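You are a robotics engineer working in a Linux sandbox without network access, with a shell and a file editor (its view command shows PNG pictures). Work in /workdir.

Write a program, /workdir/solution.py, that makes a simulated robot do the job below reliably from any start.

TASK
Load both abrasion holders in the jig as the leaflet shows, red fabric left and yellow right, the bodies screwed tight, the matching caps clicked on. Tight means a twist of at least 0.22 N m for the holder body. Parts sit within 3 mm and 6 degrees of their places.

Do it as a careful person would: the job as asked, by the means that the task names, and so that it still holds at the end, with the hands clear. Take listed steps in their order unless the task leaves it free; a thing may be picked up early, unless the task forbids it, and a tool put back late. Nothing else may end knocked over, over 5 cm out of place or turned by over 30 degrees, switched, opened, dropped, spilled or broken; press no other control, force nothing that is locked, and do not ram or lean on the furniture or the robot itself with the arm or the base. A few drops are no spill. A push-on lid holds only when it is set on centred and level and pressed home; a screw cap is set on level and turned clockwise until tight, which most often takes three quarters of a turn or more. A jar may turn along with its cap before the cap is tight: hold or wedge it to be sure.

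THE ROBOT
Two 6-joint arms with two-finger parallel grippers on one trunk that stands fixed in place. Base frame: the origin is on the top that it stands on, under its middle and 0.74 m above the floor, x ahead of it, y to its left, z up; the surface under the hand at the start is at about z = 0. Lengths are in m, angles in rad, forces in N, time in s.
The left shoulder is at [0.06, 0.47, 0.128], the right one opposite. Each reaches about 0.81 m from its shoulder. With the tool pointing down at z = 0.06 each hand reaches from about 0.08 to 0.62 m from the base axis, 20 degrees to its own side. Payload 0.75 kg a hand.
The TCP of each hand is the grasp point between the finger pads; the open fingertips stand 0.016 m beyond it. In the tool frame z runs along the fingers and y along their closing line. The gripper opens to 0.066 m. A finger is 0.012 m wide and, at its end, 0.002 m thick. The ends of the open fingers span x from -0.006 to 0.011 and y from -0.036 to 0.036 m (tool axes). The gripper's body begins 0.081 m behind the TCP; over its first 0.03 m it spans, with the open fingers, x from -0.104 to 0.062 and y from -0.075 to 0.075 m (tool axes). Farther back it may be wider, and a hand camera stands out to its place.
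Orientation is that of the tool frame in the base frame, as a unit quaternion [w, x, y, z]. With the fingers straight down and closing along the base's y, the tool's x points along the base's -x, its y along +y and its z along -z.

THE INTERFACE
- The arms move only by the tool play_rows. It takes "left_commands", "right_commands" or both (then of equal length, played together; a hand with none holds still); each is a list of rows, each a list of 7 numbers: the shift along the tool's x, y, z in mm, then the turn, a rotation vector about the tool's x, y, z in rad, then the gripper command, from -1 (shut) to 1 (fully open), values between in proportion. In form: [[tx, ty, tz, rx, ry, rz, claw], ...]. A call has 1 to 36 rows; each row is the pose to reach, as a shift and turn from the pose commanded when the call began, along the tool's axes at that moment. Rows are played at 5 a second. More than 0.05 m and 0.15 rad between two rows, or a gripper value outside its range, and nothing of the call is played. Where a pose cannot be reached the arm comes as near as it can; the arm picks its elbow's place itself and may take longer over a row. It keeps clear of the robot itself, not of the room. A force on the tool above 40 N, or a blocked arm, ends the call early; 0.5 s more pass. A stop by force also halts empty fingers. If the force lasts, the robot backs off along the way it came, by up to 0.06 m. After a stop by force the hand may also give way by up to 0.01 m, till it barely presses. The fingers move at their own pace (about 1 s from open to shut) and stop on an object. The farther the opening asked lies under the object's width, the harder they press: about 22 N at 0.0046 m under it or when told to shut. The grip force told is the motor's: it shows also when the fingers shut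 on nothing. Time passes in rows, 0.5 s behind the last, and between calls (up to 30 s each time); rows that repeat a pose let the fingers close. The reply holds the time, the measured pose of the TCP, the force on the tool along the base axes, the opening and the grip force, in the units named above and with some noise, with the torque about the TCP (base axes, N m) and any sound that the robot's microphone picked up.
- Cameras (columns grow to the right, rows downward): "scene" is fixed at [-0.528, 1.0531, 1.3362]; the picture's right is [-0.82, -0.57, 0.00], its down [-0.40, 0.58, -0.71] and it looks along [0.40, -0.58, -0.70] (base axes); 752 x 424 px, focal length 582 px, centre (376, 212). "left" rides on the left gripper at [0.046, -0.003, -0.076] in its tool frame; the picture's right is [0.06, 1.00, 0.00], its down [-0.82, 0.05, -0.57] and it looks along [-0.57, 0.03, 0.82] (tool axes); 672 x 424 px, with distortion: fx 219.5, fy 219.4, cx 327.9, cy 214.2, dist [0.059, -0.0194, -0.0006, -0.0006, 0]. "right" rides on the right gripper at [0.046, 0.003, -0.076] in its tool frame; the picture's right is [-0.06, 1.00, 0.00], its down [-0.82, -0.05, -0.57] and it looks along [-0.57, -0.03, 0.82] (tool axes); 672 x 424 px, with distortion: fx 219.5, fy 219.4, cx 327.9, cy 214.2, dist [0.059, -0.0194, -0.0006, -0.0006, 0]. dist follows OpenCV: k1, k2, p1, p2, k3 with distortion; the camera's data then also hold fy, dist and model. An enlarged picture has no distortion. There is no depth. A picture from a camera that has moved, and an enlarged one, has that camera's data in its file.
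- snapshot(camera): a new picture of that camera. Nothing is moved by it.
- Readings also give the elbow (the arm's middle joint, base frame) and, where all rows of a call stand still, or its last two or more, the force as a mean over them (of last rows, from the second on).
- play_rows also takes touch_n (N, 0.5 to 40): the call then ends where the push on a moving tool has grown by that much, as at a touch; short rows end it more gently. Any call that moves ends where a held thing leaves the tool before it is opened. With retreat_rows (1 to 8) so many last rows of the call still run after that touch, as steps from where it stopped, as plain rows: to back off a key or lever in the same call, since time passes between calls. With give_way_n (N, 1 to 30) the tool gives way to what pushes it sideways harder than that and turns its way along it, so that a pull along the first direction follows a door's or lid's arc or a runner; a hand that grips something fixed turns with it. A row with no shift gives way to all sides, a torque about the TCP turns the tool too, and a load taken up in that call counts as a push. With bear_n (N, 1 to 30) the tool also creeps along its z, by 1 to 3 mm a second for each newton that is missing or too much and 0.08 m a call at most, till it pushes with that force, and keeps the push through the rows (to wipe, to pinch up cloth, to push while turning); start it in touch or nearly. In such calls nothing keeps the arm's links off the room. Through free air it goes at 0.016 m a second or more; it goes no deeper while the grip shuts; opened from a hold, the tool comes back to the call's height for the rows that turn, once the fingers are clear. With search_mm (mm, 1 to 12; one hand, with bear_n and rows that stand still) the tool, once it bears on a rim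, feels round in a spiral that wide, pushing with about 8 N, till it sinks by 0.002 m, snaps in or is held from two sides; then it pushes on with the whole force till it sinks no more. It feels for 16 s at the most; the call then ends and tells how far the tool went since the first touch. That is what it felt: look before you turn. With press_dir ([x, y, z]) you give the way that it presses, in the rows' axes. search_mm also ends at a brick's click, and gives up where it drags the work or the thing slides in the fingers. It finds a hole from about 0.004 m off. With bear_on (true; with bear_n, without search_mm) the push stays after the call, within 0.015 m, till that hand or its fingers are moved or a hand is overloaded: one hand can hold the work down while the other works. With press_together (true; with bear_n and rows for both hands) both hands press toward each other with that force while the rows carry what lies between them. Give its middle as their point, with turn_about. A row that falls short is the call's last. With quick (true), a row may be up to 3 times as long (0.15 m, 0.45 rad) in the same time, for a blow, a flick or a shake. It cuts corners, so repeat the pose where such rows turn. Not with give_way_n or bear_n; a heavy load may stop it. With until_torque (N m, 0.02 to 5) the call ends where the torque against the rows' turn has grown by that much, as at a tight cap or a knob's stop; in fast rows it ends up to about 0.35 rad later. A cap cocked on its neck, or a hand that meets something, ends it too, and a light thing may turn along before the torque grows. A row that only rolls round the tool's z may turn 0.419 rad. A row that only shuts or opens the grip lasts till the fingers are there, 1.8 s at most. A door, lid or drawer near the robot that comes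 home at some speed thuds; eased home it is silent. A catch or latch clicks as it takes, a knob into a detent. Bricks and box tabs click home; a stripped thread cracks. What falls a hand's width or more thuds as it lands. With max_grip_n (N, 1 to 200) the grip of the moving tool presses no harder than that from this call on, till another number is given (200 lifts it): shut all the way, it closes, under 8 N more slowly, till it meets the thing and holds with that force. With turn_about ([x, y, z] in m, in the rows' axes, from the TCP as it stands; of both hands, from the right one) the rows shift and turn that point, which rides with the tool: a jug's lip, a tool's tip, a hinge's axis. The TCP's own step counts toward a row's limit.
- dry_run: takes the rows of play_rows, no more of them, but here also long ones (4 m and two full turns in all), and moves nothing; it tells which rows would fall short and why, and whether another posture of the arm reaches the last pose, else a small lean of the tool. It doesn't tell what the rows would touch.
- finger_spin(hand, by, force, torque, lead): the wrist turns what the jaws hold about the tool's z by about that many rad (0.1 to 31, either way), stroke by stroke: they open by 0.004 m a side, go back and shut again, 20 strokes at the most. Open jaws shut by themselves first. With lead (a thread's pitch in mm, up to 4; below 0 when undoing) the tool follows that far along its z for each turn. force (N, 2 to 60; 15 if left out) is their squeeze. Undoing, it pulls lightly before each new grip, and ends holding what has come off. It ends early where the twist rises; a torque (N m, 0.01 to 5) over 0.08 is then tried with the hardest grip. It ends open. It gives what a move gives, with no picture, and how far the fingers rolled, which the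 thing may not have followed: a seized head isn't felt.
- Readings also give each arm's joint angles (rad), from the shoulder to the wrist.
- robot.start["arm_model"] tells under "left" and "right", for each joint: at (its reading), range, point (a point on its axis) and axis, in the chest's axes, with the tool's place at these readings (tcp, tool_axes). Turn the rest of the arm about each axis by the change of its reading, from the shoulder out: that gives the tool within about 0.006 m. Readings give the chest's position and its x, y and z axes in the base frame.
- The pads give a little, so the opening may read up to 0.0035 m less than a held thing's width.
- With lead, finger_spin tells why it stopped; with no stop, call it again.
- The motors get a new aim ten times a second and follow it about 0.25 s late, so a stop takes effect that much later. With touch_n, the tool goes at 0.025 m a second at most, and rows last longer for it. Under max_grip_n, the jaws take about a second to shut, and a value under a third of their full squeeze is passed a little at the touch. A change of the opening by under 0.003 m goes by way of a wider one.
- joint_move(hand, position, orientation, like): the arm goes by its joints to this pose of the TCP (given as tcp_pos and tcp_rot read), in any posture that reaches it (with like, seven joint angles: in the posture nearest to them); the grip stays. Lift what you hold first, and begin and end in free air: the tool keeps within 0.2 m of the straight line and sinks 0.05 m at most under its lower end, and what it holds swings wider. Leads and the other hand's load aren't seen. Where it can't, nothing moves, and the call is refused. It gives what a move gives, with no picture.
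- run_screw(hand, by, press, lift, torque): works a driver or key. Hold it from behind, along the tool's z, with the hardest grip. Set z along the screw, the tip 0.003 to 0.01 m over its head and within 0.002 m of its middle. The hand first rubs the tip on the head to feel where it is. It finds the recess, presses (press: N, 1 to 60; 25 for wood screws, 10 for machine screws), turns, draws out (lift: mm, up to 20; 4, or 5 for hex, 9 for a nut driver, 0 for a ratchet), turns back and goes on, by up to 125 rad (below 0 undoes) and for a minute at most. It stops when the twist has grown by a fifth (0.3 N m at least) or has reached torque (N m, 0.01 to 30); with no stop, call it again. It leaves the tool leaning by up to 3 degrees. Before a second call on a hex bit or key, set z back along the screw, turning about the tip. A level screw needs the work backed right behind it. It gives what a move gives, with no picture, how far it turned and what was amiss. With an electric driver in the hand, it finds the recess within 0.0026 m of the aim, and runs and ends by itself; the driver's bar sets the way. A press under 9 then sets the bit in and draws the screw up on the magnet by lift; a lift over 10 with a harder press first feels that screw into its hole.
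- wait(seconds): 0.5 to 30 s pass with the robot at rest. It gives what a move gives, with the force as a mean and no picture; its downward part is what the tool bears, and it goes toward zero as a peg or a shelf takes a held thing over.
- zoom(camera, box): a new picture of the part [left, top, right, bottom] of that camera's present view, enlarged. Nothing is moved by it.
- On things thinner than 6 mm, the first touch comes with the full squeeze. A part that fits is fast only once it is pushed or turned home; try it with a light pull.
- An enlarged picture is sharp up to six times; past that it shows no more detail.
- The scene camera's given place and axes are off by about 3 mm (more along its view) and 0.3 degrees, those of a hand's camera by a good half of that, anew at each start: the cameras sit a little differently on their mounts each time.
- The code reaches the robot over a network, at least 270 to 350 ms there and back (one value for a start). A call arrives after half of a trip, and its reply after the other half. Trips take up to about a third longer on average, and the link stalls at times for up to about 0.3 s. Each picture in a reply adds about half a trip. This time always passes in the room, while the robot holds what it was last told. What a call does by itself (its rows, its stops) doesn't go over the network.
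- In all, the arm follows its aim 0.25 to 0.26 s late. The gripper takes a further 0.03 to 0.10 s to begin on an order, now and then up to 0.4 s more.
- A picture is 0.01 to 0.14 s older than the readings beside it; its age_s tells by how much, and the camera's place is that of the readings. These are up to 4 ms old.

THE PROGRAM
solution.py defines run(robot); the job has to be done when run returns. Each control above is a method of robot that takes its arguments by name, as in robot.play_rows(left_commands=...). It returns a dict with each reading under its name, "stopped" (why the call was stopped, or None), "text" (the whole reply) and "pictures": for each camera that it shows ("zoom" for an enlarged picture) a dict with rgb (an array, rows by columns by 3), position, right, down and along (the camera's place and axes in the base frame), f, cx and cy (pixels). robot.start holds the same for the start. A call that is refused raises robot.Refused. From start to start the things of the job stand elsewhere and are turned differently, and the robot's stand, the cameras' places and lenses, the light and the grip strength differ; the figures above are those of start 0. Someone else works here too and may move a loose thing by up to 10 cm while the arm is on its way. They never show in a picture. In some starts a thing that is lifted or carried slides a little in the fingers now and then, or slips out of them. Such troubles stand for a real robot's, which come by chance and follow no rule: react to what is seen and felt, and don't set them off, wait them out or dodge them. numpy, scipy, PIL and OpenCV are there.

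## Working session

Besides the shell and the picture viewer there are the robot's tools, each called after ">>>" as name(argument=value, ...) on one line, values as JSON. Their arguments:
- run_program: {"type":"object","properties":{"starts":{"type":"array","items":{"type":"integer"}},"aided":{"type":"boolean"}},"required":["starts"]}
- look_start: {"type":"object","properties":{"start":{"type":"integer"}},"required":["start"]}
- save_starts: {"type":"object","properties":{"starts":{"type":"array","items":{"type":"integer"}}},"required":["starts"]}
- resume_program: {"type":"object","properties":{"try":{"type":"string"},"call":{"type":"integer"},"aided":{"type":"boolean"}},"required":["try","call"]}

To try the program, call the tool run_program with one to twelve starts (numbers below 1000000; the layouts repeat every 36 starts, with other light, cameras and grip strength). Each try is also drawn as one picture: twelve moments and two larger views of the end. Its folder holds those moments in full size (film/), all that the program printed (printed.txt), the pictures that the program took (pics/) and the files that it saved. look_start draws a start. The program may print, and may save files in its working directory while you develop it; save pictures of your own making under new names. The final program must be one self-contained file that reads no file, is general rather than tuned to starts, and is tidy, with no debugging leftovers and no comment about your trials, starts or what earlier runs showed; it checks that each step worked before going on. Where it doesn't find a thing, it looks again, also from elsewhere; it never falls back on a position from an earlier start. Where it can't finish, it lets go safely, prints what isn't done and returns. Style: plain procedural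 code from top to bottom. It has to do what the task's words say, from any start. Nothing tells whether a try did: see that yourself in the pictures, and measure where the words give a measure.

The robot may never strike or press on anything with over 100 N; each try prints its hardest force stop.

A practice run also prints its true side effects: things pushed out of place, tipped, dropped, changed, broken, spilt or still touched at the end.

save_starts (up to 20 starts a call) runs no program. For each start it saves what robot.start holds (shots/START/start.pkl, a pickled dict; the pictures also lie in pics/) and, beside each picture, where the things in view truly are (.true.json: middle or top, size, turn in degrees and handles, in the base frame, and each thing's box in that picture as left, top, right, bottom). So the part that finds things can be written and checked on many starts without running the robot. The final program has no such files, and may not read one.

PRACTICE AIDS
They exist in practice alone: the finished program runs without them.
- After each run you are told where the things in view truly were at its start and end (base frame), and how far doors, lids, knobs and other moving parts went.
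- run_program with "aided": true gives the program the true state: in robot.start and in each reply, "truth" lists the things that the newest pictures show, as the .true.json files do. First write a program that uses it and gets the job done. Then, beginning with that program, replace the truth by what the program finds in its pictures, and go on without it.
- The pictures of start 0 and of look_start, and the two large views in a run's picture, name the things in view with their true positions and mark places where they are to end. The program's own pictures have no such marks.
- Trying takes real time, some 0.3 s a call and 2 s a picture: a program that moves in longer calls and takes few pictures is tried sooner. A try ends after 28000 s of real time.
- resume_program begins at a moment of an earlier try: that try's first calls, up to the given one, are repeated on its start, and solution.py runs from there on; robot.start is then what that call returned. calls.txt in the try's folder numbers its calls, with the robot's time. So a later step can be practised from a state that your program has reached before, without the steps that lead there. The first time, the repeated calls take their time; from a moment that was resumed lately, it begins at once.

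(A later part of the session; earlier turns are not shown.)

```bash
cd /workdir; wc dev/p*.py
```

```text
   329   1734  13736 dev/p1.py
   276   1864  14341 dev/p2a.py
   215   1402  11064 dev/p2b.py
   256   1667  12677 dev/p2c.py
   163   1277   9449 dev/p2d.py
   336   2442  17904 dev/p3a.py
   814   5056  40401 dev/p3b.py
    28    106   1957 dev/prof.py
  2417  15548 121529 total
```

```bash
cd /workdir/dev; cat p1.py
```

```text
"""Load two abrasion holders in the jig, in the order of the leaflet.

Each arm first calibrates its joint offsets by looking at the jig. All parts are then found,
gripped, measured in the fingers, set in and checked with the hand cameras.
Lengths are in metres; poses are true poses of the TCP unless they are called "read".
"""
from types import SimpleNamespace

import cv2
import numpy as np
from scipy.spatial.transform import Rotation
import pickle, time  #dbg
np.set_printoptions(suppress=True, linewidth=250)  #dbg
LOG = []  #dbg
TEXT = []; T0 = time.time()  #dbg
def note(*a): TEXT.append(' '.join(str(np.round(x, 2)) if isinstance(x, (np.ndarray, float, np.floating)) else str(x) for x in a))  #dbg
def dump(robot, full=True): full and pickle.dump(dict(log=LOG, start={k: v for k, v in robot.start.items() if k != "pictures"}), open("log.pkl", "wb")); open('notes.txt', 'w').write('\n'.join(TEXT) + '\n')  #dbg

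UP = np.array([0.0, 0.0, 1.0])
JOINTS = [0, 1, 3, 4, 5, 6]     # the joints of the arm model that move
TIP = 0.0154                    # fingertips beyond the TCP
TIP_CORNERS = np.array([[-0.0015, 0, TIP], [0.0105, 0, TIP]])
OPEN = 0.066                    # widest opening
REACH = 0.594                   # farthest that the wrist is sent from the shoulder
# Calibration: joint offsets, shoulder and elbow flex, shift of the base, turn of the camera mount,
# shift of the camera mount. These are the spreads expected of them.
CALIBRATION_SPREAD = np.array([0.06, 0.02, 0.02, 0.08, 0.05, 0.05, 0.02, 0.01, 0.03, 0.03, 0.002,
                               0.003, 0.003, 0.003, 0.0005, 0.0005, 0.0005])
# Joint offsets from which a pose is approached, so that friction always holds the joints back alike.
RUN_UP = np.array([0.008, -0.02, -0.035, 0.02, 0.045, 0.06])


class Trouble(Exception):
    """A step did not work."""


class Moved(Trouble):
    """Things no longer lie where they were seen."""


# ---------------------------------------------------------------- kinematics

def turn(vector):
    return cv2.Rodrigues(np.asarray(vector, float))[0]


def turn_vector(matrix):
    return Rotation.from_matrix(matrix).as_rotvec()


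def unit(v):
    return v / (np.linalg.norm(v, axis=-1, keepdims=True) + 1e-12)


def wrap(angle, period=2 * np.pi):
    return (angle + period / 2) % period - period / 2


def downward(yaw, lean=0.0):
    """Tool axes with the camera looking toward the heading yaw, and the fingers down or leaning toward it."""
    return turn(UP * yaw) @ np.diag([-1.0, 1.0, -1.0]) @ turn([0, -lean, 0])


def heading(R):
    return np.arctan2(-R[0, 1], R[1, 1])


def leaning(R):
    return np.arctan2(-R[2, 0], -R[2, 2])


def forward(hand, q):
    """Pose of the TCP, Jacobian and joint places for joint angles q."""
    R, t = np.eye(3), np.zeros(3)
    axes, points = np.zeros((6, 3)), np.zeros((6, 3))
    for i in range(6):
        axes[i], points[i] = R @ hand.axes[i], R @ hand.points[i] + t
        R = R @ turn(hand.axes[i] * (q[i] - hand.zero[i]))
        t = points[i] - R @ hand.points[i]
    p = R @ hand.tcp + t
    return p, R @ hand.tool, np.vstack([np.cross(axes, p - points).T, axes.T]), points


def inverse(hand, p, R, q):
    for _ in range(40):
        at, axes, jacobian, _ = forward(hand, q)
        error = np.r_[p - at, turn_vector(R @ axes.T)]
        if np.abs(error).max() < 1e-5:
            return q
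        step = np.linalg.solve(jacobian.T @ jacobian + 1e-6 * np.eye(6), jacobian.T @ error)
        q = q + step * min(1.0, 0.3 / np.abs(step).max())
    raise Trouble("a pose is out of reach")


def levers(hand, q):
    """How far the wrist stands out from the shoulder and from the elbow."""
    points = forward(hand, q)[3]
    return np.linalg.norm((points[4] - points[1])[:2]), np.linalg.norm((points[4] - points[2])[:2])


def joint_errors(hand, q):
    shoulder, elbow = levers(hand, q)
    errors = hand.calibration[:6].copy()
    errors[1:3] += hand.calibration[6:8] * [shoulder - 0.45, elbow - 0.28]
    return errors


def true_pose(hand, q):
    p, R = forward(hand, q + joint_errors(hand, q))[:2]
    return p + hand.calibration[8:11] + hand.trim, R


def joints_for(hand, p, R, near):
    """Read joint angles at which the tool truly has this pose."""
    q = inverse(hand, p - hand.calibration[8:11] - hand.trim, R, near)
    q = q - joint_errors(hand, q)
    if (q < hand.ranges[:, 0]).any() or (q > hand.ranges[:, 1]).any():
        raise Trouble("a pose is beyond a joint's range")
    return q


def shoulder(hand):
    return (hand.points[1] + hand.calibration[8:11])[:2]


def ceiling(hand, p, R=downward(0)):
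    """The highest that the TCP gets over p with these tool axes."""
    fingers = R[:, 2] * hand.wrist_length
    out = np.linalg.norm((p - fingers)[:2] - shoulder(hand))
    return hand.points[1][2] + fingers[2] + np.sqrt(REACH ** 2 - out ** 2) if out < REACH else -1.0


def bearing(hand, p):
    x, y = p[:2] - shoulder(hand)
    return np.arctan2(y, x)


def unwrapped(hand, p, R):
    """The heading of a pose, counted as the wrist's last joint has to turn for it."""
    return bearing(hand, p) + wrap(heading(R) - bearing(hand, p))


def room_at_base(hand, p, R):
    """How much nearer the gripper may come to its own arm's base. It needs more room when it is turned aside."""
    aside = abs(wrap(heading(R) - bearing(hand, p)))
    return np.linalg.norm((p - 0.035 * R[:, 2])[:2] - shoulder(hand)) - 0.14 - 0.04 * min(aside, 1)


def can_stand(hand, p, R):
    return (p[2] <= ceiling(hand, p, R) and room_at_base(hand, p, R) > -0.012
            and abs(unwrapped(hand, p, R) - bearing(hand, p)) < 2.8)


# ---------------------------------------------------------------- moving

def new_hand(robot, name):
    model = robot.start["arm_model"][name]
    chest = np.array(robot.start["chest position"])
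    hand = SimpleNamespace(
        robot=robot, name=name, side=1 if name == "left" else -1,
        zero=np.array(model["at"])[JOINTS], axes=unit(np.array(model["axis"])[JOINTS]),
        ranges=np.array(model["range"])[JOINTS],
        points=np.array(model["point"])[JOINTS] + chest, tcp=np.array(model["tcp"]) + chest,
        tool=Rotation.from_matrix(np.array(model["tool_axes"]).T).as_matrix(),
        calibration=np.zeros(len(CALIBRATION_SPREAD)), trim=np.zeros(3), views=[],
        lag=np.zeros(6), lifting=False, adrift=True, opening=OPEN, heard="",
        load=None, held=None, gripped=None, glimpses=[])
    hand.wrist_length = np.linalg.norm(hand.tcp - hand.points[4])
    take_reading(hand, robot.start)
    hand.command = hand.q.copy()
    hand.aim = hand.q.copy()
    seen = robot.start["pictures"][name]
    p, R = forward(hand, hand.q)[:2]
    hand.mount = R.T @ (seen["position"] - p)
    hand.mount_axes = R.T @ picture_axes(seen)
    hand.mount_shift = np.zeros(3)
    hand.lens = lens(seen)
    return hand


def lens(picture):
    return dict(focus=np.array([picture["f"], picture.get("fy", picture["f"])]), size=picture["rgb"].shape[1::-1],
                centre=np.array([picture["cx"], picture["cy"]]), dist=picture.get("dist", np.zeros(5)))


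def picture_axes(picture):
    return Rotation.from_matrix(np.array([picture["right"], picture["down"], picture["along"]]).T).as_matrix()


def joints_read(hand, p, R, coarse):
    """Joint angles refined by the tool's pose, which is read more finely, unless that leaves them in doubt."""
    try:
        fine = inverse(hand, p, R, coarse)
    except Trouble:
        return coarse
    return fine if np.abs(fine - coarse).max() < 0.1 else coarse


def take_reading(hand, reply):
    w, x, y, z = reply[hand.name + "_tcp_rot"]
    hand.q = joints_read(hand, np.array(reply[hand.name + "_tcp_pos"]), Rotation.from_quat([x, y, z, w]).as_matrix(),
                         np.array(reply[hand.name + "_joint angles"])[JOINTS])
    hand.width = reply[hand.name + "_grip_width"]
    hand.torque = reply[hand.name + "_torque"][2]
    hand.heard += "".join(line for line in reply.get("text", "").splitlines() if line.startswith("heard"))
    hand.reply = reply  #dbg


def pose(hand):
    return true_pose(hand, hand.q)


def rows_for(hand, commands):
    p0, R0 = forward(hand, hand.command)[:2]
    claw = float(np.clip(2 * hand.opening / OPEN - 1, -1, 1))
    poses = [forward(hand, q)[:2] for q in commands]
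    return [[*(R0.T @ (p - p0) * 1000).tolist(), *turn_vector(R0.T @ R).tolist(), claw] for p, R in poses]


def play(hand, commands, **options):
    """Play joint commands as rows. Returns why the call was stopped, or None."""
    for first in range(0, len(commands), 36):
        part = commands[first:first + 36]
        reply = hand.robot.play_rows(**{hand.name + "_commands": rows_for(hand, part)}, **options)
        take_reading(hand, reply)
        hand.command = part[-1]
        LOG.append(dict(kind='move', h=hand.name, cmd=part[-1], aim=hand.aim, q=hand.q, pose=pose(hand), r={k: v for k, v in reply.items() if k.startswith(hand.name) or k == 't'}, n=len(part)))  #dbg
        extra = [l for l in reply['text'].split('\n') if not l.startswith(('t:', 'left_', 'right_', 'left joints', 'right joints', 'chest', 'truth', 'stops so far'))]  #dbg
        if extra: note('   reply', len(LOG), reply['t'], extra)  #dbg
        if reply["stopped"] or "out of reach" in reply["text"]:
            hand.command, hand.aim, hand.lifting, hand.adrift = hand.q.copy(), hand.q.copy(), False, True
            return reply["stopped"] or "out of reach"
    return None


def anchor(hand):
    """Rows count from the commanded pose, which is known only roughly after a stop: set it anew, in free air."""
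    if hand.adrift:
        p, R = forward(hand, hand.command)[:2]
        x, y, z, w = Rotation.from_matrix(R).as_quat().tolist()
        reply = hand.robot.joint_move(hand=hand.name, position=p.tolist(), orientation=[w, x, y, z],
                                      like=np.insert(hand.command, 2, 0).tolist())
        before = hand.q  #dbg
        take_reading(hand, reply)
        note('   anchor', reply['t'], (hand.q - before) * 1000, (hand.q - hand.command) * 1000, [l for l in reply['text'].split('\n') if not l.startswith(('t:', 'left', 'right', 'chest', 'truth'))])  #dbg
        hand.adrift = False


def drive(hand, aims):
    """Take the joints through aims, which nothing should stop."""
    stopped = play(hand, commands_for(hand, aims))
    if stopped:
        raise Trouble(f"the {hand.name} arm was stopped ({stopped})")


def commands_for(hand, aims):
    """Commands that take the joints through aims despite their friction, in rows of allowed length."""
    commands, last = [], hand.command
    for aim in aims:
        if abs(aim[1] - hand.aim[1]) > 0.002:
            hand.lifting = aim[1] < hand.aim[1]
        hand.aim = aim
        command = aim - hand.lag
        if hand.lifting:
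            command[1] -= 0.008 + 0.065 * levers(hand, aim)[0]
        (p0, R0), (p1, R1) = forward(hand, last)[:2], forward(hand, command)[:2]
        steps = int(max(np.linalg.norm(p1 - p0) / 0.047, np.linalg.norm(turn_vector(R0.T @ R1)) / 0.146)) + 1
        commands += [last + (command - last) * (i + 1) / steps for i in range(steps)]
        last = command
    return commands


def line(hand, p0, R0, p1, R1, step):
    """Poses along a straight move, without its beginning."""
    roll = unwrapped(hand, p1, R1) - unwrapped(hand, p0, R0)
    rest = turn_vector(R1 @ R0.T @ turn(-UP * roll))
    count = int(max(np.linalg.norm(p1 - p0) / step, (abs(roll) + np.linalg.norm(rest)) / 0.135)) + 1
    return [(p0 + (p1 - p0) * s, turn(rest * s) @ turn(UP * roll * s) @ R0) for s in np.arange(1, count + 1) / count]


def aims_for(hand, poses):
    aims = [hand.aim]
    for p, R in poses:
        aims.append(joints_for(hand, p, R, aims[-1]))
    return aims[1:]


def aimed_pose(hand):
    return true_pose(hand, hand.aim)


def move(hand, p, R, step=0.03):
    """Move the tool in a straight line."""
    aims = aims_for(hand, line(hand, *aimed_pose(hand), p, R, step))
    drive(hand, aims + aims[-1:] * 2)


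def settle(hand, p, R, across, tries=5, point=np.zeros(3), lead=None):
    """Approach a pose from above again and again, learning the joints' lag, until this point of the tool is in place.

    The aims in lead are passed through first.
    """
    aims = aims_for(hand, line(hand, *aimed_pose(hand), p + UP * 0.008, R, 0.012)) if lead is None else lead
    goal = joints_for(hand, p, R, aims[-1])
    for attempt in range(tries):
        drive(hand, aims + [goal + RUN_UP * share for share in (1, 1, 0.65, 0.35, 0.12, 0, 0)])
        aims = []
        at, axes = pose(hand)
        error, twist = at + axes @ point - p - R @ point, turn_vector(axes @ R.T)
        note('   settle', attempt, error * 1000, (hand.q - goal) * 1000, hand.lag * 1000)  #dbg
        miss, limit = np.linalg.norm(error), across * (1 + 0.25 * attempt)
        if miss > 0.03:
            hand.command, hand.aim, hand.lag, hand.adrift = hand.q.copy(), hand.q.copy(), np.zeros(6), True
            raise Trouble(f"the {hand.name} arm fell short")
        done = (np.linalg.norm(error[:2]) < limit and abs(error[2]) < limit + 0.0006
                and np.linalg.norm(twist[:2]) < 0.008 + 10 * limit and abs(twist[2]) < 0.008 + 10 * limit)
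        if done and across < 0.002:
            return
        hand.lag = np.clip(hand.lag + (hand.q - goal) * (0.9 if miss > 0.005 else 0.5 if attempt < 2 else 0.35), -0.04, 0.04)
        if done:
            return
    if miss > 0.004 + 2 * across:
        raise Trouble(f"the {hand.name} arm does not come to rest where it is sent")


def set_opening(hand, opening):
    hand.opening = opening
    if play(hand, [hand.command] * 2):
        raise Trouble(f"the {hand.name} hand was stopped")
```

```bash
cd /workdir/dev; cat p3a.py
```

```text
# ---------------------------------------------------------------- keeping clear

CRUISE = 0.05                   # fingertips and loads cross the table at least this high, over any loose part
# Distances from the fingertips at which the gripper is cut into slices: fingers, body, wrist.
SLICES = np.array([0, 3, 6, 10, 15, 21, 28, 36, 46, 58, 72, 88, 110, 135, 170, 260]) / 1000


def posts(job, without=None):
    """Everything that stands on the table as upright cylinders: rows of x, y, radius and top."""
    rows = [[*trunk(job), 0.06, 0.04], [*(trunk(job) - [0.01, 0]), 0.035, 0.6]]
    for hand in job.hands:
        rows += [[*shoulder(hand), r, top] for r, top in ((0.105, 0.02), (0.07, 0.09), (0.05, 0.15))]
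    for y in np.linspace(-0.085, 0.085, 18):
        rows += [[*(job.jig[:2] + [x, y]), 0.01, 0.0123] for x in (-0.04, -0.017, 0.006, 0.03)]
    rows += [[*(job.jig[:2] + [0, y]), 0.014, 0.007] for y in (-0.106, 0.106)]
    rows += [[*(job.jig[:2] + [RACK, y]), 0.02, RACK_TOP] for y in np.linspace(-0.17, 0.17, 30)]
    rows += [[*(job.jig[:2] + [RACK, y]), PEDESTAL_RADIUS, PEDESTAL_TOP] for y in PEDESTALS]
    rows += [[*(job.jig[:2] + [RACK, y]), 0.012, 0.026] for y in SOCKETS]
    if job.leaflet is not None:
        face = leaflet_points(job.leaflet, *np.meshgrid(np.linspace(-1, 1, 28), np.linspace(0, 1, 12)))
        rows += [[x + 0.007, y, 0.011, z + 0.012] for x, y, z in face.reshape(-1, 3)]
    for part in job.parts:
        if part.place != "hand" and part is not without:
            slant = np.hypot(*part.R[:2, 2])
            for r, up in tiers(part):
                for along in np.linspace(up, 0, 1 + int(up * slant / 0.005)):
                    x, y, z = part.p + part.R[:, 2] * along
                    rows.append([x, y, r, z + r * slant])
    return np.array(rows)


def corners(part):
    return np.concatenate(part_shapes([part]))


def in_world(held, p, R):
    return placed(held.kind, p + R @ held.p, R @ held.R)


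def clearance(obstacles, p, R, opening, held=None, shut=0.0):
    """Least distance of the gripper, and of what it holds, from the posts and the table.

    The fingers take up the room between the openings shut and opening.
    """
    low, high = SLICES[:-1, None], SLICES[1:, None]
    fingers, body = high < 0.09, high < 0.18
    back = np.where(fingers, np.minimum(0.002 + 0.45 * high, 0.04), np.where(body, 0.104, 0.05))
    front = np.where(fingers, np.minimum(0.011 + 0.3 * high, 0.04), np.where(body, 0.065, 0.05))
    outer = np.where(fingers, np.minimum(opening / 2 + 0.003 + 0.42 * high, 0.075), np.where(body, 0.075, 0.05))
    strips = (front + back) * np.linspace(0, 1, 5) - back
    x = np.stack([strips[:, :-1], strips[:, 1:]] * 2)
    behind = np.stack([low, low, high, high]) - TIP
    cos, sin = np.cos(leaning(R)), np.sin(leaning(R))
    along, level = x * cos + behind * sin, p[2] + (behind * cos - x * sin).min(0)
    obstacles = obstacles[(np.abs(obstacles[:, :2] - p[:2]).max(1) < 0.3) | (obstacles[:, 3] > 0.5)]
    u, v = ((obstacles[:, :2] - p[:2]) @ downward(heading(R))[:2, :2]).T[..., None, None]
    aside = np.hypot(np.clip(u, along.min(0), along.max(0)) - u, np.clip(abs(v), fingers * shut / 2, outer) - abs(v))
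    gap = min(np.maximum(aside - obstacles[:, 2, None, None], level - obstacles[:, 3, None, None]).min(), level[6:].min())
    if held is not None:
        load, r, length = in_world(held, p, R), radius(held.kind), height(held.kind)
        slant = np.hypot(*load.R[:2, 2])
        axis = load.p + load.R[:, 2] * np.linspace(0, length, 2 + int(length * slant / 0.01))[:, None]
        aside = np.linalg.norm(obstacles[:, None, :2] - axis[:, :2], axis=2) - obstacles[:, 2:3] - r - 0.005
        gap = min(gap, np.maximum(aside, axis[:, 2] - r * slant - obstacles[:, 3:]).min())
    return gap


def cruising_level(hand):
    return CRUISE + max(TIP, corners(hand.held)[:, 2].max() if hand.load else 0)


def straightening(hand, p, R):
    """Poses from a leaning one to that with the fingers down, while the wrist stays over its place."""
    steps = [downward(heading(R), leaning(R) * share) for share in np.linspace(1, 0, int(abs(leaning(R)) / 0.12) + 2)]
    return [(p + hand.wrist_length * (axes[:, 2] - R[:, 2]) * [1, 1, 0], axes) for axes in steps]


def plan_route(job, hand, p, R):
    """Poses that lead over the obstacles to above p, as low as is safe, or None. The tool leans only at the ends."""
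    start, axes = aimed_pose(hand)
    first, last = unwrapped(hand, start, axes), unwrapped(hand, p, R)
    obstacles, held = posts(job), hand.held if hand.load else None
    setting_out, arriving = straightening(hand, start, axes), straightening(hand, p, R)
    hubs = [np.array([x, y * hand.side, 0]) for x, y in ((0.27, 0.25), (0.2, 0.15), (0.33, 0.38), (0.2, 0.3), (0.3, 0.1))]
    detours = [[(hub, first + (last - first) * share)] for share in (0.5, 0, 1) for hub in hubs]
    summit = np.r_[start[:2], np.clip(ceiling(hand, start, axes), start[2], 0.27)]
    at_start, best = min(clearance(obstacles, summit, axes, hand.opening, held), 0.006), (-0.015, None)
    for via in [[]] + detours:
        bends = [(setting_out[-1][0], first), *via, (arriving[-1][0], last)]
        crossing = [(a + (b - a) * s, u + (v - u) * s) for (a, u), (b, v) in zip(bends, bends[1:])
                    for s in np.linspace(0, 1, int(max(np.linalg.norm((b - a)[:2]) / 0.027, abs(v - u) / 0.125)) + 2)]
        if not all(can_stand(hand, at * [1, 1, 0], downward(u)) and abs(u - bearing(hand, at)) < 2.9 for at, u in crossing[1:]):
            continue
        stations = setting_out[:-1] + [(at, downward(u)) for at, u in crossing] + arriving[-2::-1]
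        # The margin grows with the distance from either end; it may be given up only where it is wide.
        margins = np.array([min(at_start + 0.3 * np.linalg.norm((at - start)[:2]),
                                0.006 + 0.3 * np.linalg.norm((at - p)[:2]), 0.022) for at, _ in stations])
        for level in np.arange(max(min(start[2], p[2]), cruising_level(hand)), 0.28, 0.01):
            route = [(np.r_[at[:2], min(level, ceiling(hand, at, axes) + 0.003)], axes) for at, axes in stations]
            gaps = np.array([clearance(obstacles, *station, hand.opening, held) for station in route])
            spare = (gaps - margins).min()
            if spare >= 0:
                return route
            if spare > best[0] + 0.001 and gaps.min() > min(at_start, 0) - 0.003:
                best = (spare, route)
    note('   tight route', best[0] * 1000)  #dbg
    return best[1]


def travel(job, hand, p, R, exact=True):
    """Rise, cross over the obstacles and come down to p."""
    make_way(job, hand)
    anchor(hand)
    route, hand.glimpses = plan_route(job, hand, p, R), []
    if route is None:
        raise Trouble(f"the {hand.name} arm finds no free way")
    poses = [aimed_pose(hand)]
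    for i, (at, axes) in enumerate(route):
        # What is higher than the route at either end sinks to it, or rises from it, on a slope.
        high = max(poses[0][0][2] - 0.015 * i, p[2] - 0.015 * (len(route) - 1 - i))
        at = np.r_[at[:2], max(at[2], min(high, ceiling(hand, at, axes)))]
        poses += line(hand, *poses[-1], at, axes, 0.018 if i == 0 else 0.04)
    poses += line(hand, *poses[-1], p + UP * 0.008 * (poses[-1][0][2] > p[2] + 0.008), R, 0.025)
    aims = aims_for(hand, poses[1:])
    maybe_drop(job, hand, aims)  #dbg
    if exact:
        settle(hand, p, R, 0.003, 3, lead=aims)
    else:
        drive(hand, aims + aims[-1:] * 2)


def park(job, hand):
    hand.trim, job.working = np.zeros(3), hand
    travel(job, hand, np.array([0.27, 0.42 * hand.side, 0.17]), downward(-0.3 * hand.side), exact=False)
    job.working = None


def make_way(job, hand):
    """Only one arm at a time is over the middle of the table."""
    if job.working is not None and job.working is not hand:
        park(job, job.working)
    job.working = hand


# ---------------------------------------------------------------- calibrating and searching

def find_jig(job):
    for x, y in ((0.27, 0.1), (0.2, 0.18), (0.33, 0.2)):
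        for hand in job.hands:
            move(hand, np.array([x, y * hand.side, 0.22]), downward(0), 0.04)
            job.jig = spot_jig(look(hand))
            if job.jig is not None:
                job.working = hand
                return
            move(hand, np.array([0.27, 0.42 * hand.side, 0.2]), downward(0), 0.04)
    raise Trouble("the jig was not found")


def calibrate(job, hand):
    """Look at the jig from several poses and fit the arm's calibration to what is seen."""
    make_way(job, hand)
    mounted, views = False, []
    for x, y, z, yaw in ((0, 0.09, 0.15, 0), (0, 0.07, 0.075, 0), (0, 0.05, 0.075, -1.4), (-0.02, 0.14, 0.12, -1.3),
                         (0, 0.12, 0.22, 0.3), (-0.06, 0.08, 0.12, -0.6), (0, 0.1, 0.12, 0.6), (0, 0.16, 0.18, -1.0)):
        p = job.jig + [x, y * hand.side, z]
        while p[2] > ceiling(hand, p) - 0.02:
            p[1] += 0.01 * hand.side
        move(hand, p, downward(yaw * hand.side), 0.04)
        view = look(hand)
        mounted = mounted or calibrate_mount(hand, view)
        view.p, view.R = camera_pose(hand, view.q)
        seen = fit_jig(view, job.jig, (8, 5, 3, 2), np.array([0.01] * 3 + [0.03] * 3)) if len(hand.views) > 1 else None
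        seen = seen or rough_jig_fit(view, job.jig)
        views.append(view)
        if seen is not None:
            hand.views.append(seen)
            recalibrate(hand)
        if mounted and len(hand.views) >= 5:
            break
    if len(hand.views) < 3:
        raise Trouble(f"the {hand.name} camera does not make out the jig")
    for view in views:
        (view.p, view.R), view.tool = camera_pose(hand, view.q), true_pose(hand, view.q)
    return [views[0], views[-1]]


def survey_views(job, hand, places):
    views = []
    hand.trim, hand.opening = np.zeros(3), 0.0
    for x, y, z, yaw in places:
        p = np.array([x, y * hand.side, z])
        p[2] = min(z, ceiling(hand, p) - 0.005)
        R = downward(yaw * hand.side)
        make_way(job, hand)
        if job.leaflet is None:
            move(hand, p, R, 0.04)
        elif plan_route(job, hand, p, R):
            travel(job, hand, p, R, exact=False)
        else:
            continue
        views.append(look(hand))
    return views


# Poses (x, y, z, heading) from which the left camera searches its half of the table; the right one mirrors them.
SURVEYS = ([(0.08, 0.22, 0.27, 0), (0.2, 0.24, 0.27, -0.6), (0.3, 0.28, 0.27, 0), (0.43, 0.28, 0.27, 0)],
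           [(0.36, 0.1, 0.2, -0.8), (0.2, 0.08, 0.2, -1.5), (0.1, 0.25, 0.2, -1.6), (0.22, 0.36, 0.2, 1.2),
            (0.36, 0.36, 0.2, 1.0), (0.42, 0.25, 0.22, -1.0)])


def survey(job, views=()):
    """Find all parts that are not in the jig yet, looking from more places if some are missing."""
    views, found, searched = list(views), [], 0
    before = [part for part in job.parts if part.place not in ("jig", "unchecked", "loose")]
    known = [part for part in job.parts if part.place in ("jig", "unchecked", "loose")]
    wanted = without([name for holder in job.holders for name in holder.names], known)
    for places in SURVEYS:
        for hand in sorted(job.hands, key=lambda hand: hand is not job.working):
            views += survey_views(job, hand, places)
        if job.leaflet is None:
            job.leaflet = find_leaflet(views, job.jig)
        job.parts = known + rack_parts(job, views, wanted)
        loose = without(wanted, job.parts[len(known):])
        for view in views[searched:]:
            found += sightings(job, view, set(loose) & set(LOOKS), view.p, 0.06 + 1.05 * view.p[2])
        searched = len(views)
        job.parts += tally(found, loose)
        note('survey', len(job.parts), [(p.name, *(p.p[:2] * 1000).astype(int).tolist(), round(float(getattr(p, 'votes', 0)), 1)) for p in job.parts if p.place == 'mat'])  #dbg
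        missing = without(wanted, job.parts[len(known):])
        if not missing:
            break
    for part in job.parts[len(known):]:
        moves = [np.linalg.norm(old.p - part.p) for old in before if old.name == part.name and old.place != "lost"]
        fell = any(old.name == part.name and old.place == "lost" for old in before)
        if part.place == "mat" and fell and min(moves, default=1.0) > 0.01:
            look_into(job, part, part)
    for name in missing:
        search_table(job, views, name, before)


def without(names, parts):
    names = list(names)
    for part in parts:
        if part.name in names:
            names.remove(part.name)
    return names


def search_table(job, views, name, before):
    """Search the views for a part that neither stands on the mat nor lies in the rack, first where one has gone."""
    part = placed(LOOKS[name][0] if name in LOOKS else name, np.zeros(3))
    part.name, part.place = name, "lost"
    gone = [old.p for old in before if old.name == name
            and all(np.linalg.norm(old.p - new.p) > 0.01 for new in job.parts if new.name == name)]
    tiles = [np.array([x, y, 0.0]) for x in (0.06, 0.26, 0.46) for y in np.linspace(-0.5, 0.5, 6)]
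    for middle in gone + sorted(tiles, key=lambda tile: np.linalg.norm(tile - (gone + [job.jig])[0])):
        nearest = sorted(views, key=lambda view: np.linalg.norm((view.p + 0.25 * view.p[2] * view.R[:, 2] - middle)[:2]))
        seen = spot_part(job, nearest[:3], part, posts(job), middle, 0.11)
        if seen and seen.score > 0.35 and look_into(job, part, seen):
            job.parts.append(part)
            return


def views_of(job, spot, level, size=None):
    """Pictures of a spot from three sides, from this level or as low as is safe; enlarged if its size is given."""
    hand = min(job.hands, key=lambda hand: max(np.linalg.norm(spot[:2] - shoulder(hand)), 0.48) - 0.02 * (hand is job.working))
    make_way(job, hand)
    views, obstacles = [], posts(job)
    for aside in (-1.1, 0.0, 1.1):
        R = downward(bearing(hand, spot) + aside)
        places = (np.r_[(spot + R[:, 0] * back)[:2], z] for back in np.arange(0.02 if size else 0.0, 0.25, 0.015)
                  for z in level + np.array([0, -1, 1, -2, 2, -3, 3, 4, 5]) * 0.015 if z > CRUISE + TIP + 0.01)
        p = next((p for p in places if can_stand(hand, p + UP * 0.005, R) and clearance(obstacles, p, R, OPEN) > 0.02), None)
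        hand.trim, hand.opening = np.zeros(3), OPEN
        if p is not None and plan_route(job, hand, p, R):
            travel(job, hand, p, R, exact=False)
            view = look_at_jig(job, hand)
            views.append(look_closely(hand, spot, size) if size else view)
    LOG.append(dict(kind='find', views=[v.index for v in views], spot=spot, size=size, job=pickle.dumps(SimpleNamespace(jig=job.jig, parts=job.parts, obstacles=obstacles))))  #dbg
    return views


def look_into(job, part, seen):
    """Look closely at what may be the part; if it is, take over its pose. Returns whether it is."""
    part.p, part.R = seen.p, seen.R
    middle = centre(seen)
    views = views_of(job, middle, middle[2] + 0.06, 0.012 + max(radius(part.kind), height(part.kind) / 2))
    seen = spot_part(job, views, part, posts(job, part), middle, 0.012) if views else None
    if seen is None or seen.score < 0.3:
        return False
    if is_wrong_way_round(views, seen) if part.kind == "cap" else part.kind in TWO_SIDED and seen.R[2, 2] < 0:
        seen = flipped(seen)
    part.p, part.R, part.place = seen.p, seen.R, "loose"
    if part.name in LOOKS and part.R[2, 2] > 0.995 and part.p[2] < 0.003 and is_on_mat(job, part.p, radius(part.kind)):
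        part.p[2], part.R, part.place = 0.0, turn(UP * np.arctan2(part.R[1, 0], part.R[0, 0])), "mat"
    note('found', part.name, part.place, centre(part) * 1000, part.R[:, 2], [(t['centre'], t['tilt']) for t in getattr(job.hands[0].robot, 'truth', []) if part.kind in t['name'] and np.hypot(*(np.array(t['centre'][:2]) - part.p[:2])) < 0.15])  #dbg
    return True


def find_again(job, part):
    """Search for a part round where it was last. Returns whether it was found."""
    middle = centre(part)
    views = views_of(job, middle, 0.15)
    seen = spot_part(job, views, part, posts(job, part), middle, 0.12) if views else None
    return seen is not None and seen.score > 0.3 and look_into(job, part, seen)


def look_at_jig(job, hand):
    """A picture whose pose, and with it the arm's, is set right by the jig if that is near."""
    view = look(hand)
    if np.linalg.norm((view.tool[0] - job.jig)[:2]) < 0.2:
        covered = cover(view, part_shapes([part for part in job.parts if part.place not in ("hand", "lost")] + view.load))
        seen = fit_jig(view, job.jig, (4, 2, 2), np.array([0.001] * 3 + [0.003] * 3), covered=covered)
        if seen is not None:
            tip = view.tool[0] + view.tool[1][:, 2] * TIP
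            change = seen.p + seen.R @ view.R.T @ (tip - view.p) - tip
            hand.trim = hand.trim + change
            view.p, view.tool = view.p + change, pose(hand)
            note('   trim', hand.trim * 1000)  #dbg
    return view


def strays(job, view, names, middle, reach, without=None):
    """Parts of these names that clearly show round middle, where no part is known to be."""
    return [seen for seen in tally(sightings(job, view, set(names), middle, reach), names) if seen.score > 0.6
            and all(np.linalg.norm((seen.p - part.p)[:2]) > 0.012 + 0.5 * radius(part.kind)
                    for part in job.parts if part is not without)]


def check_surroundings(job, view, middle):
    """Make sure that nothing has been put down near middle since the table was searched."""
    for seen in strays(job, view, [part.name for part in job.parts if part.place == "mat"], middle, 0.12):
        note('   surprise', view.index, seen.name, seen.p * 1000, seen.score)  #dbg
        raise Moved(f"a {seen.name} has been moved")
```

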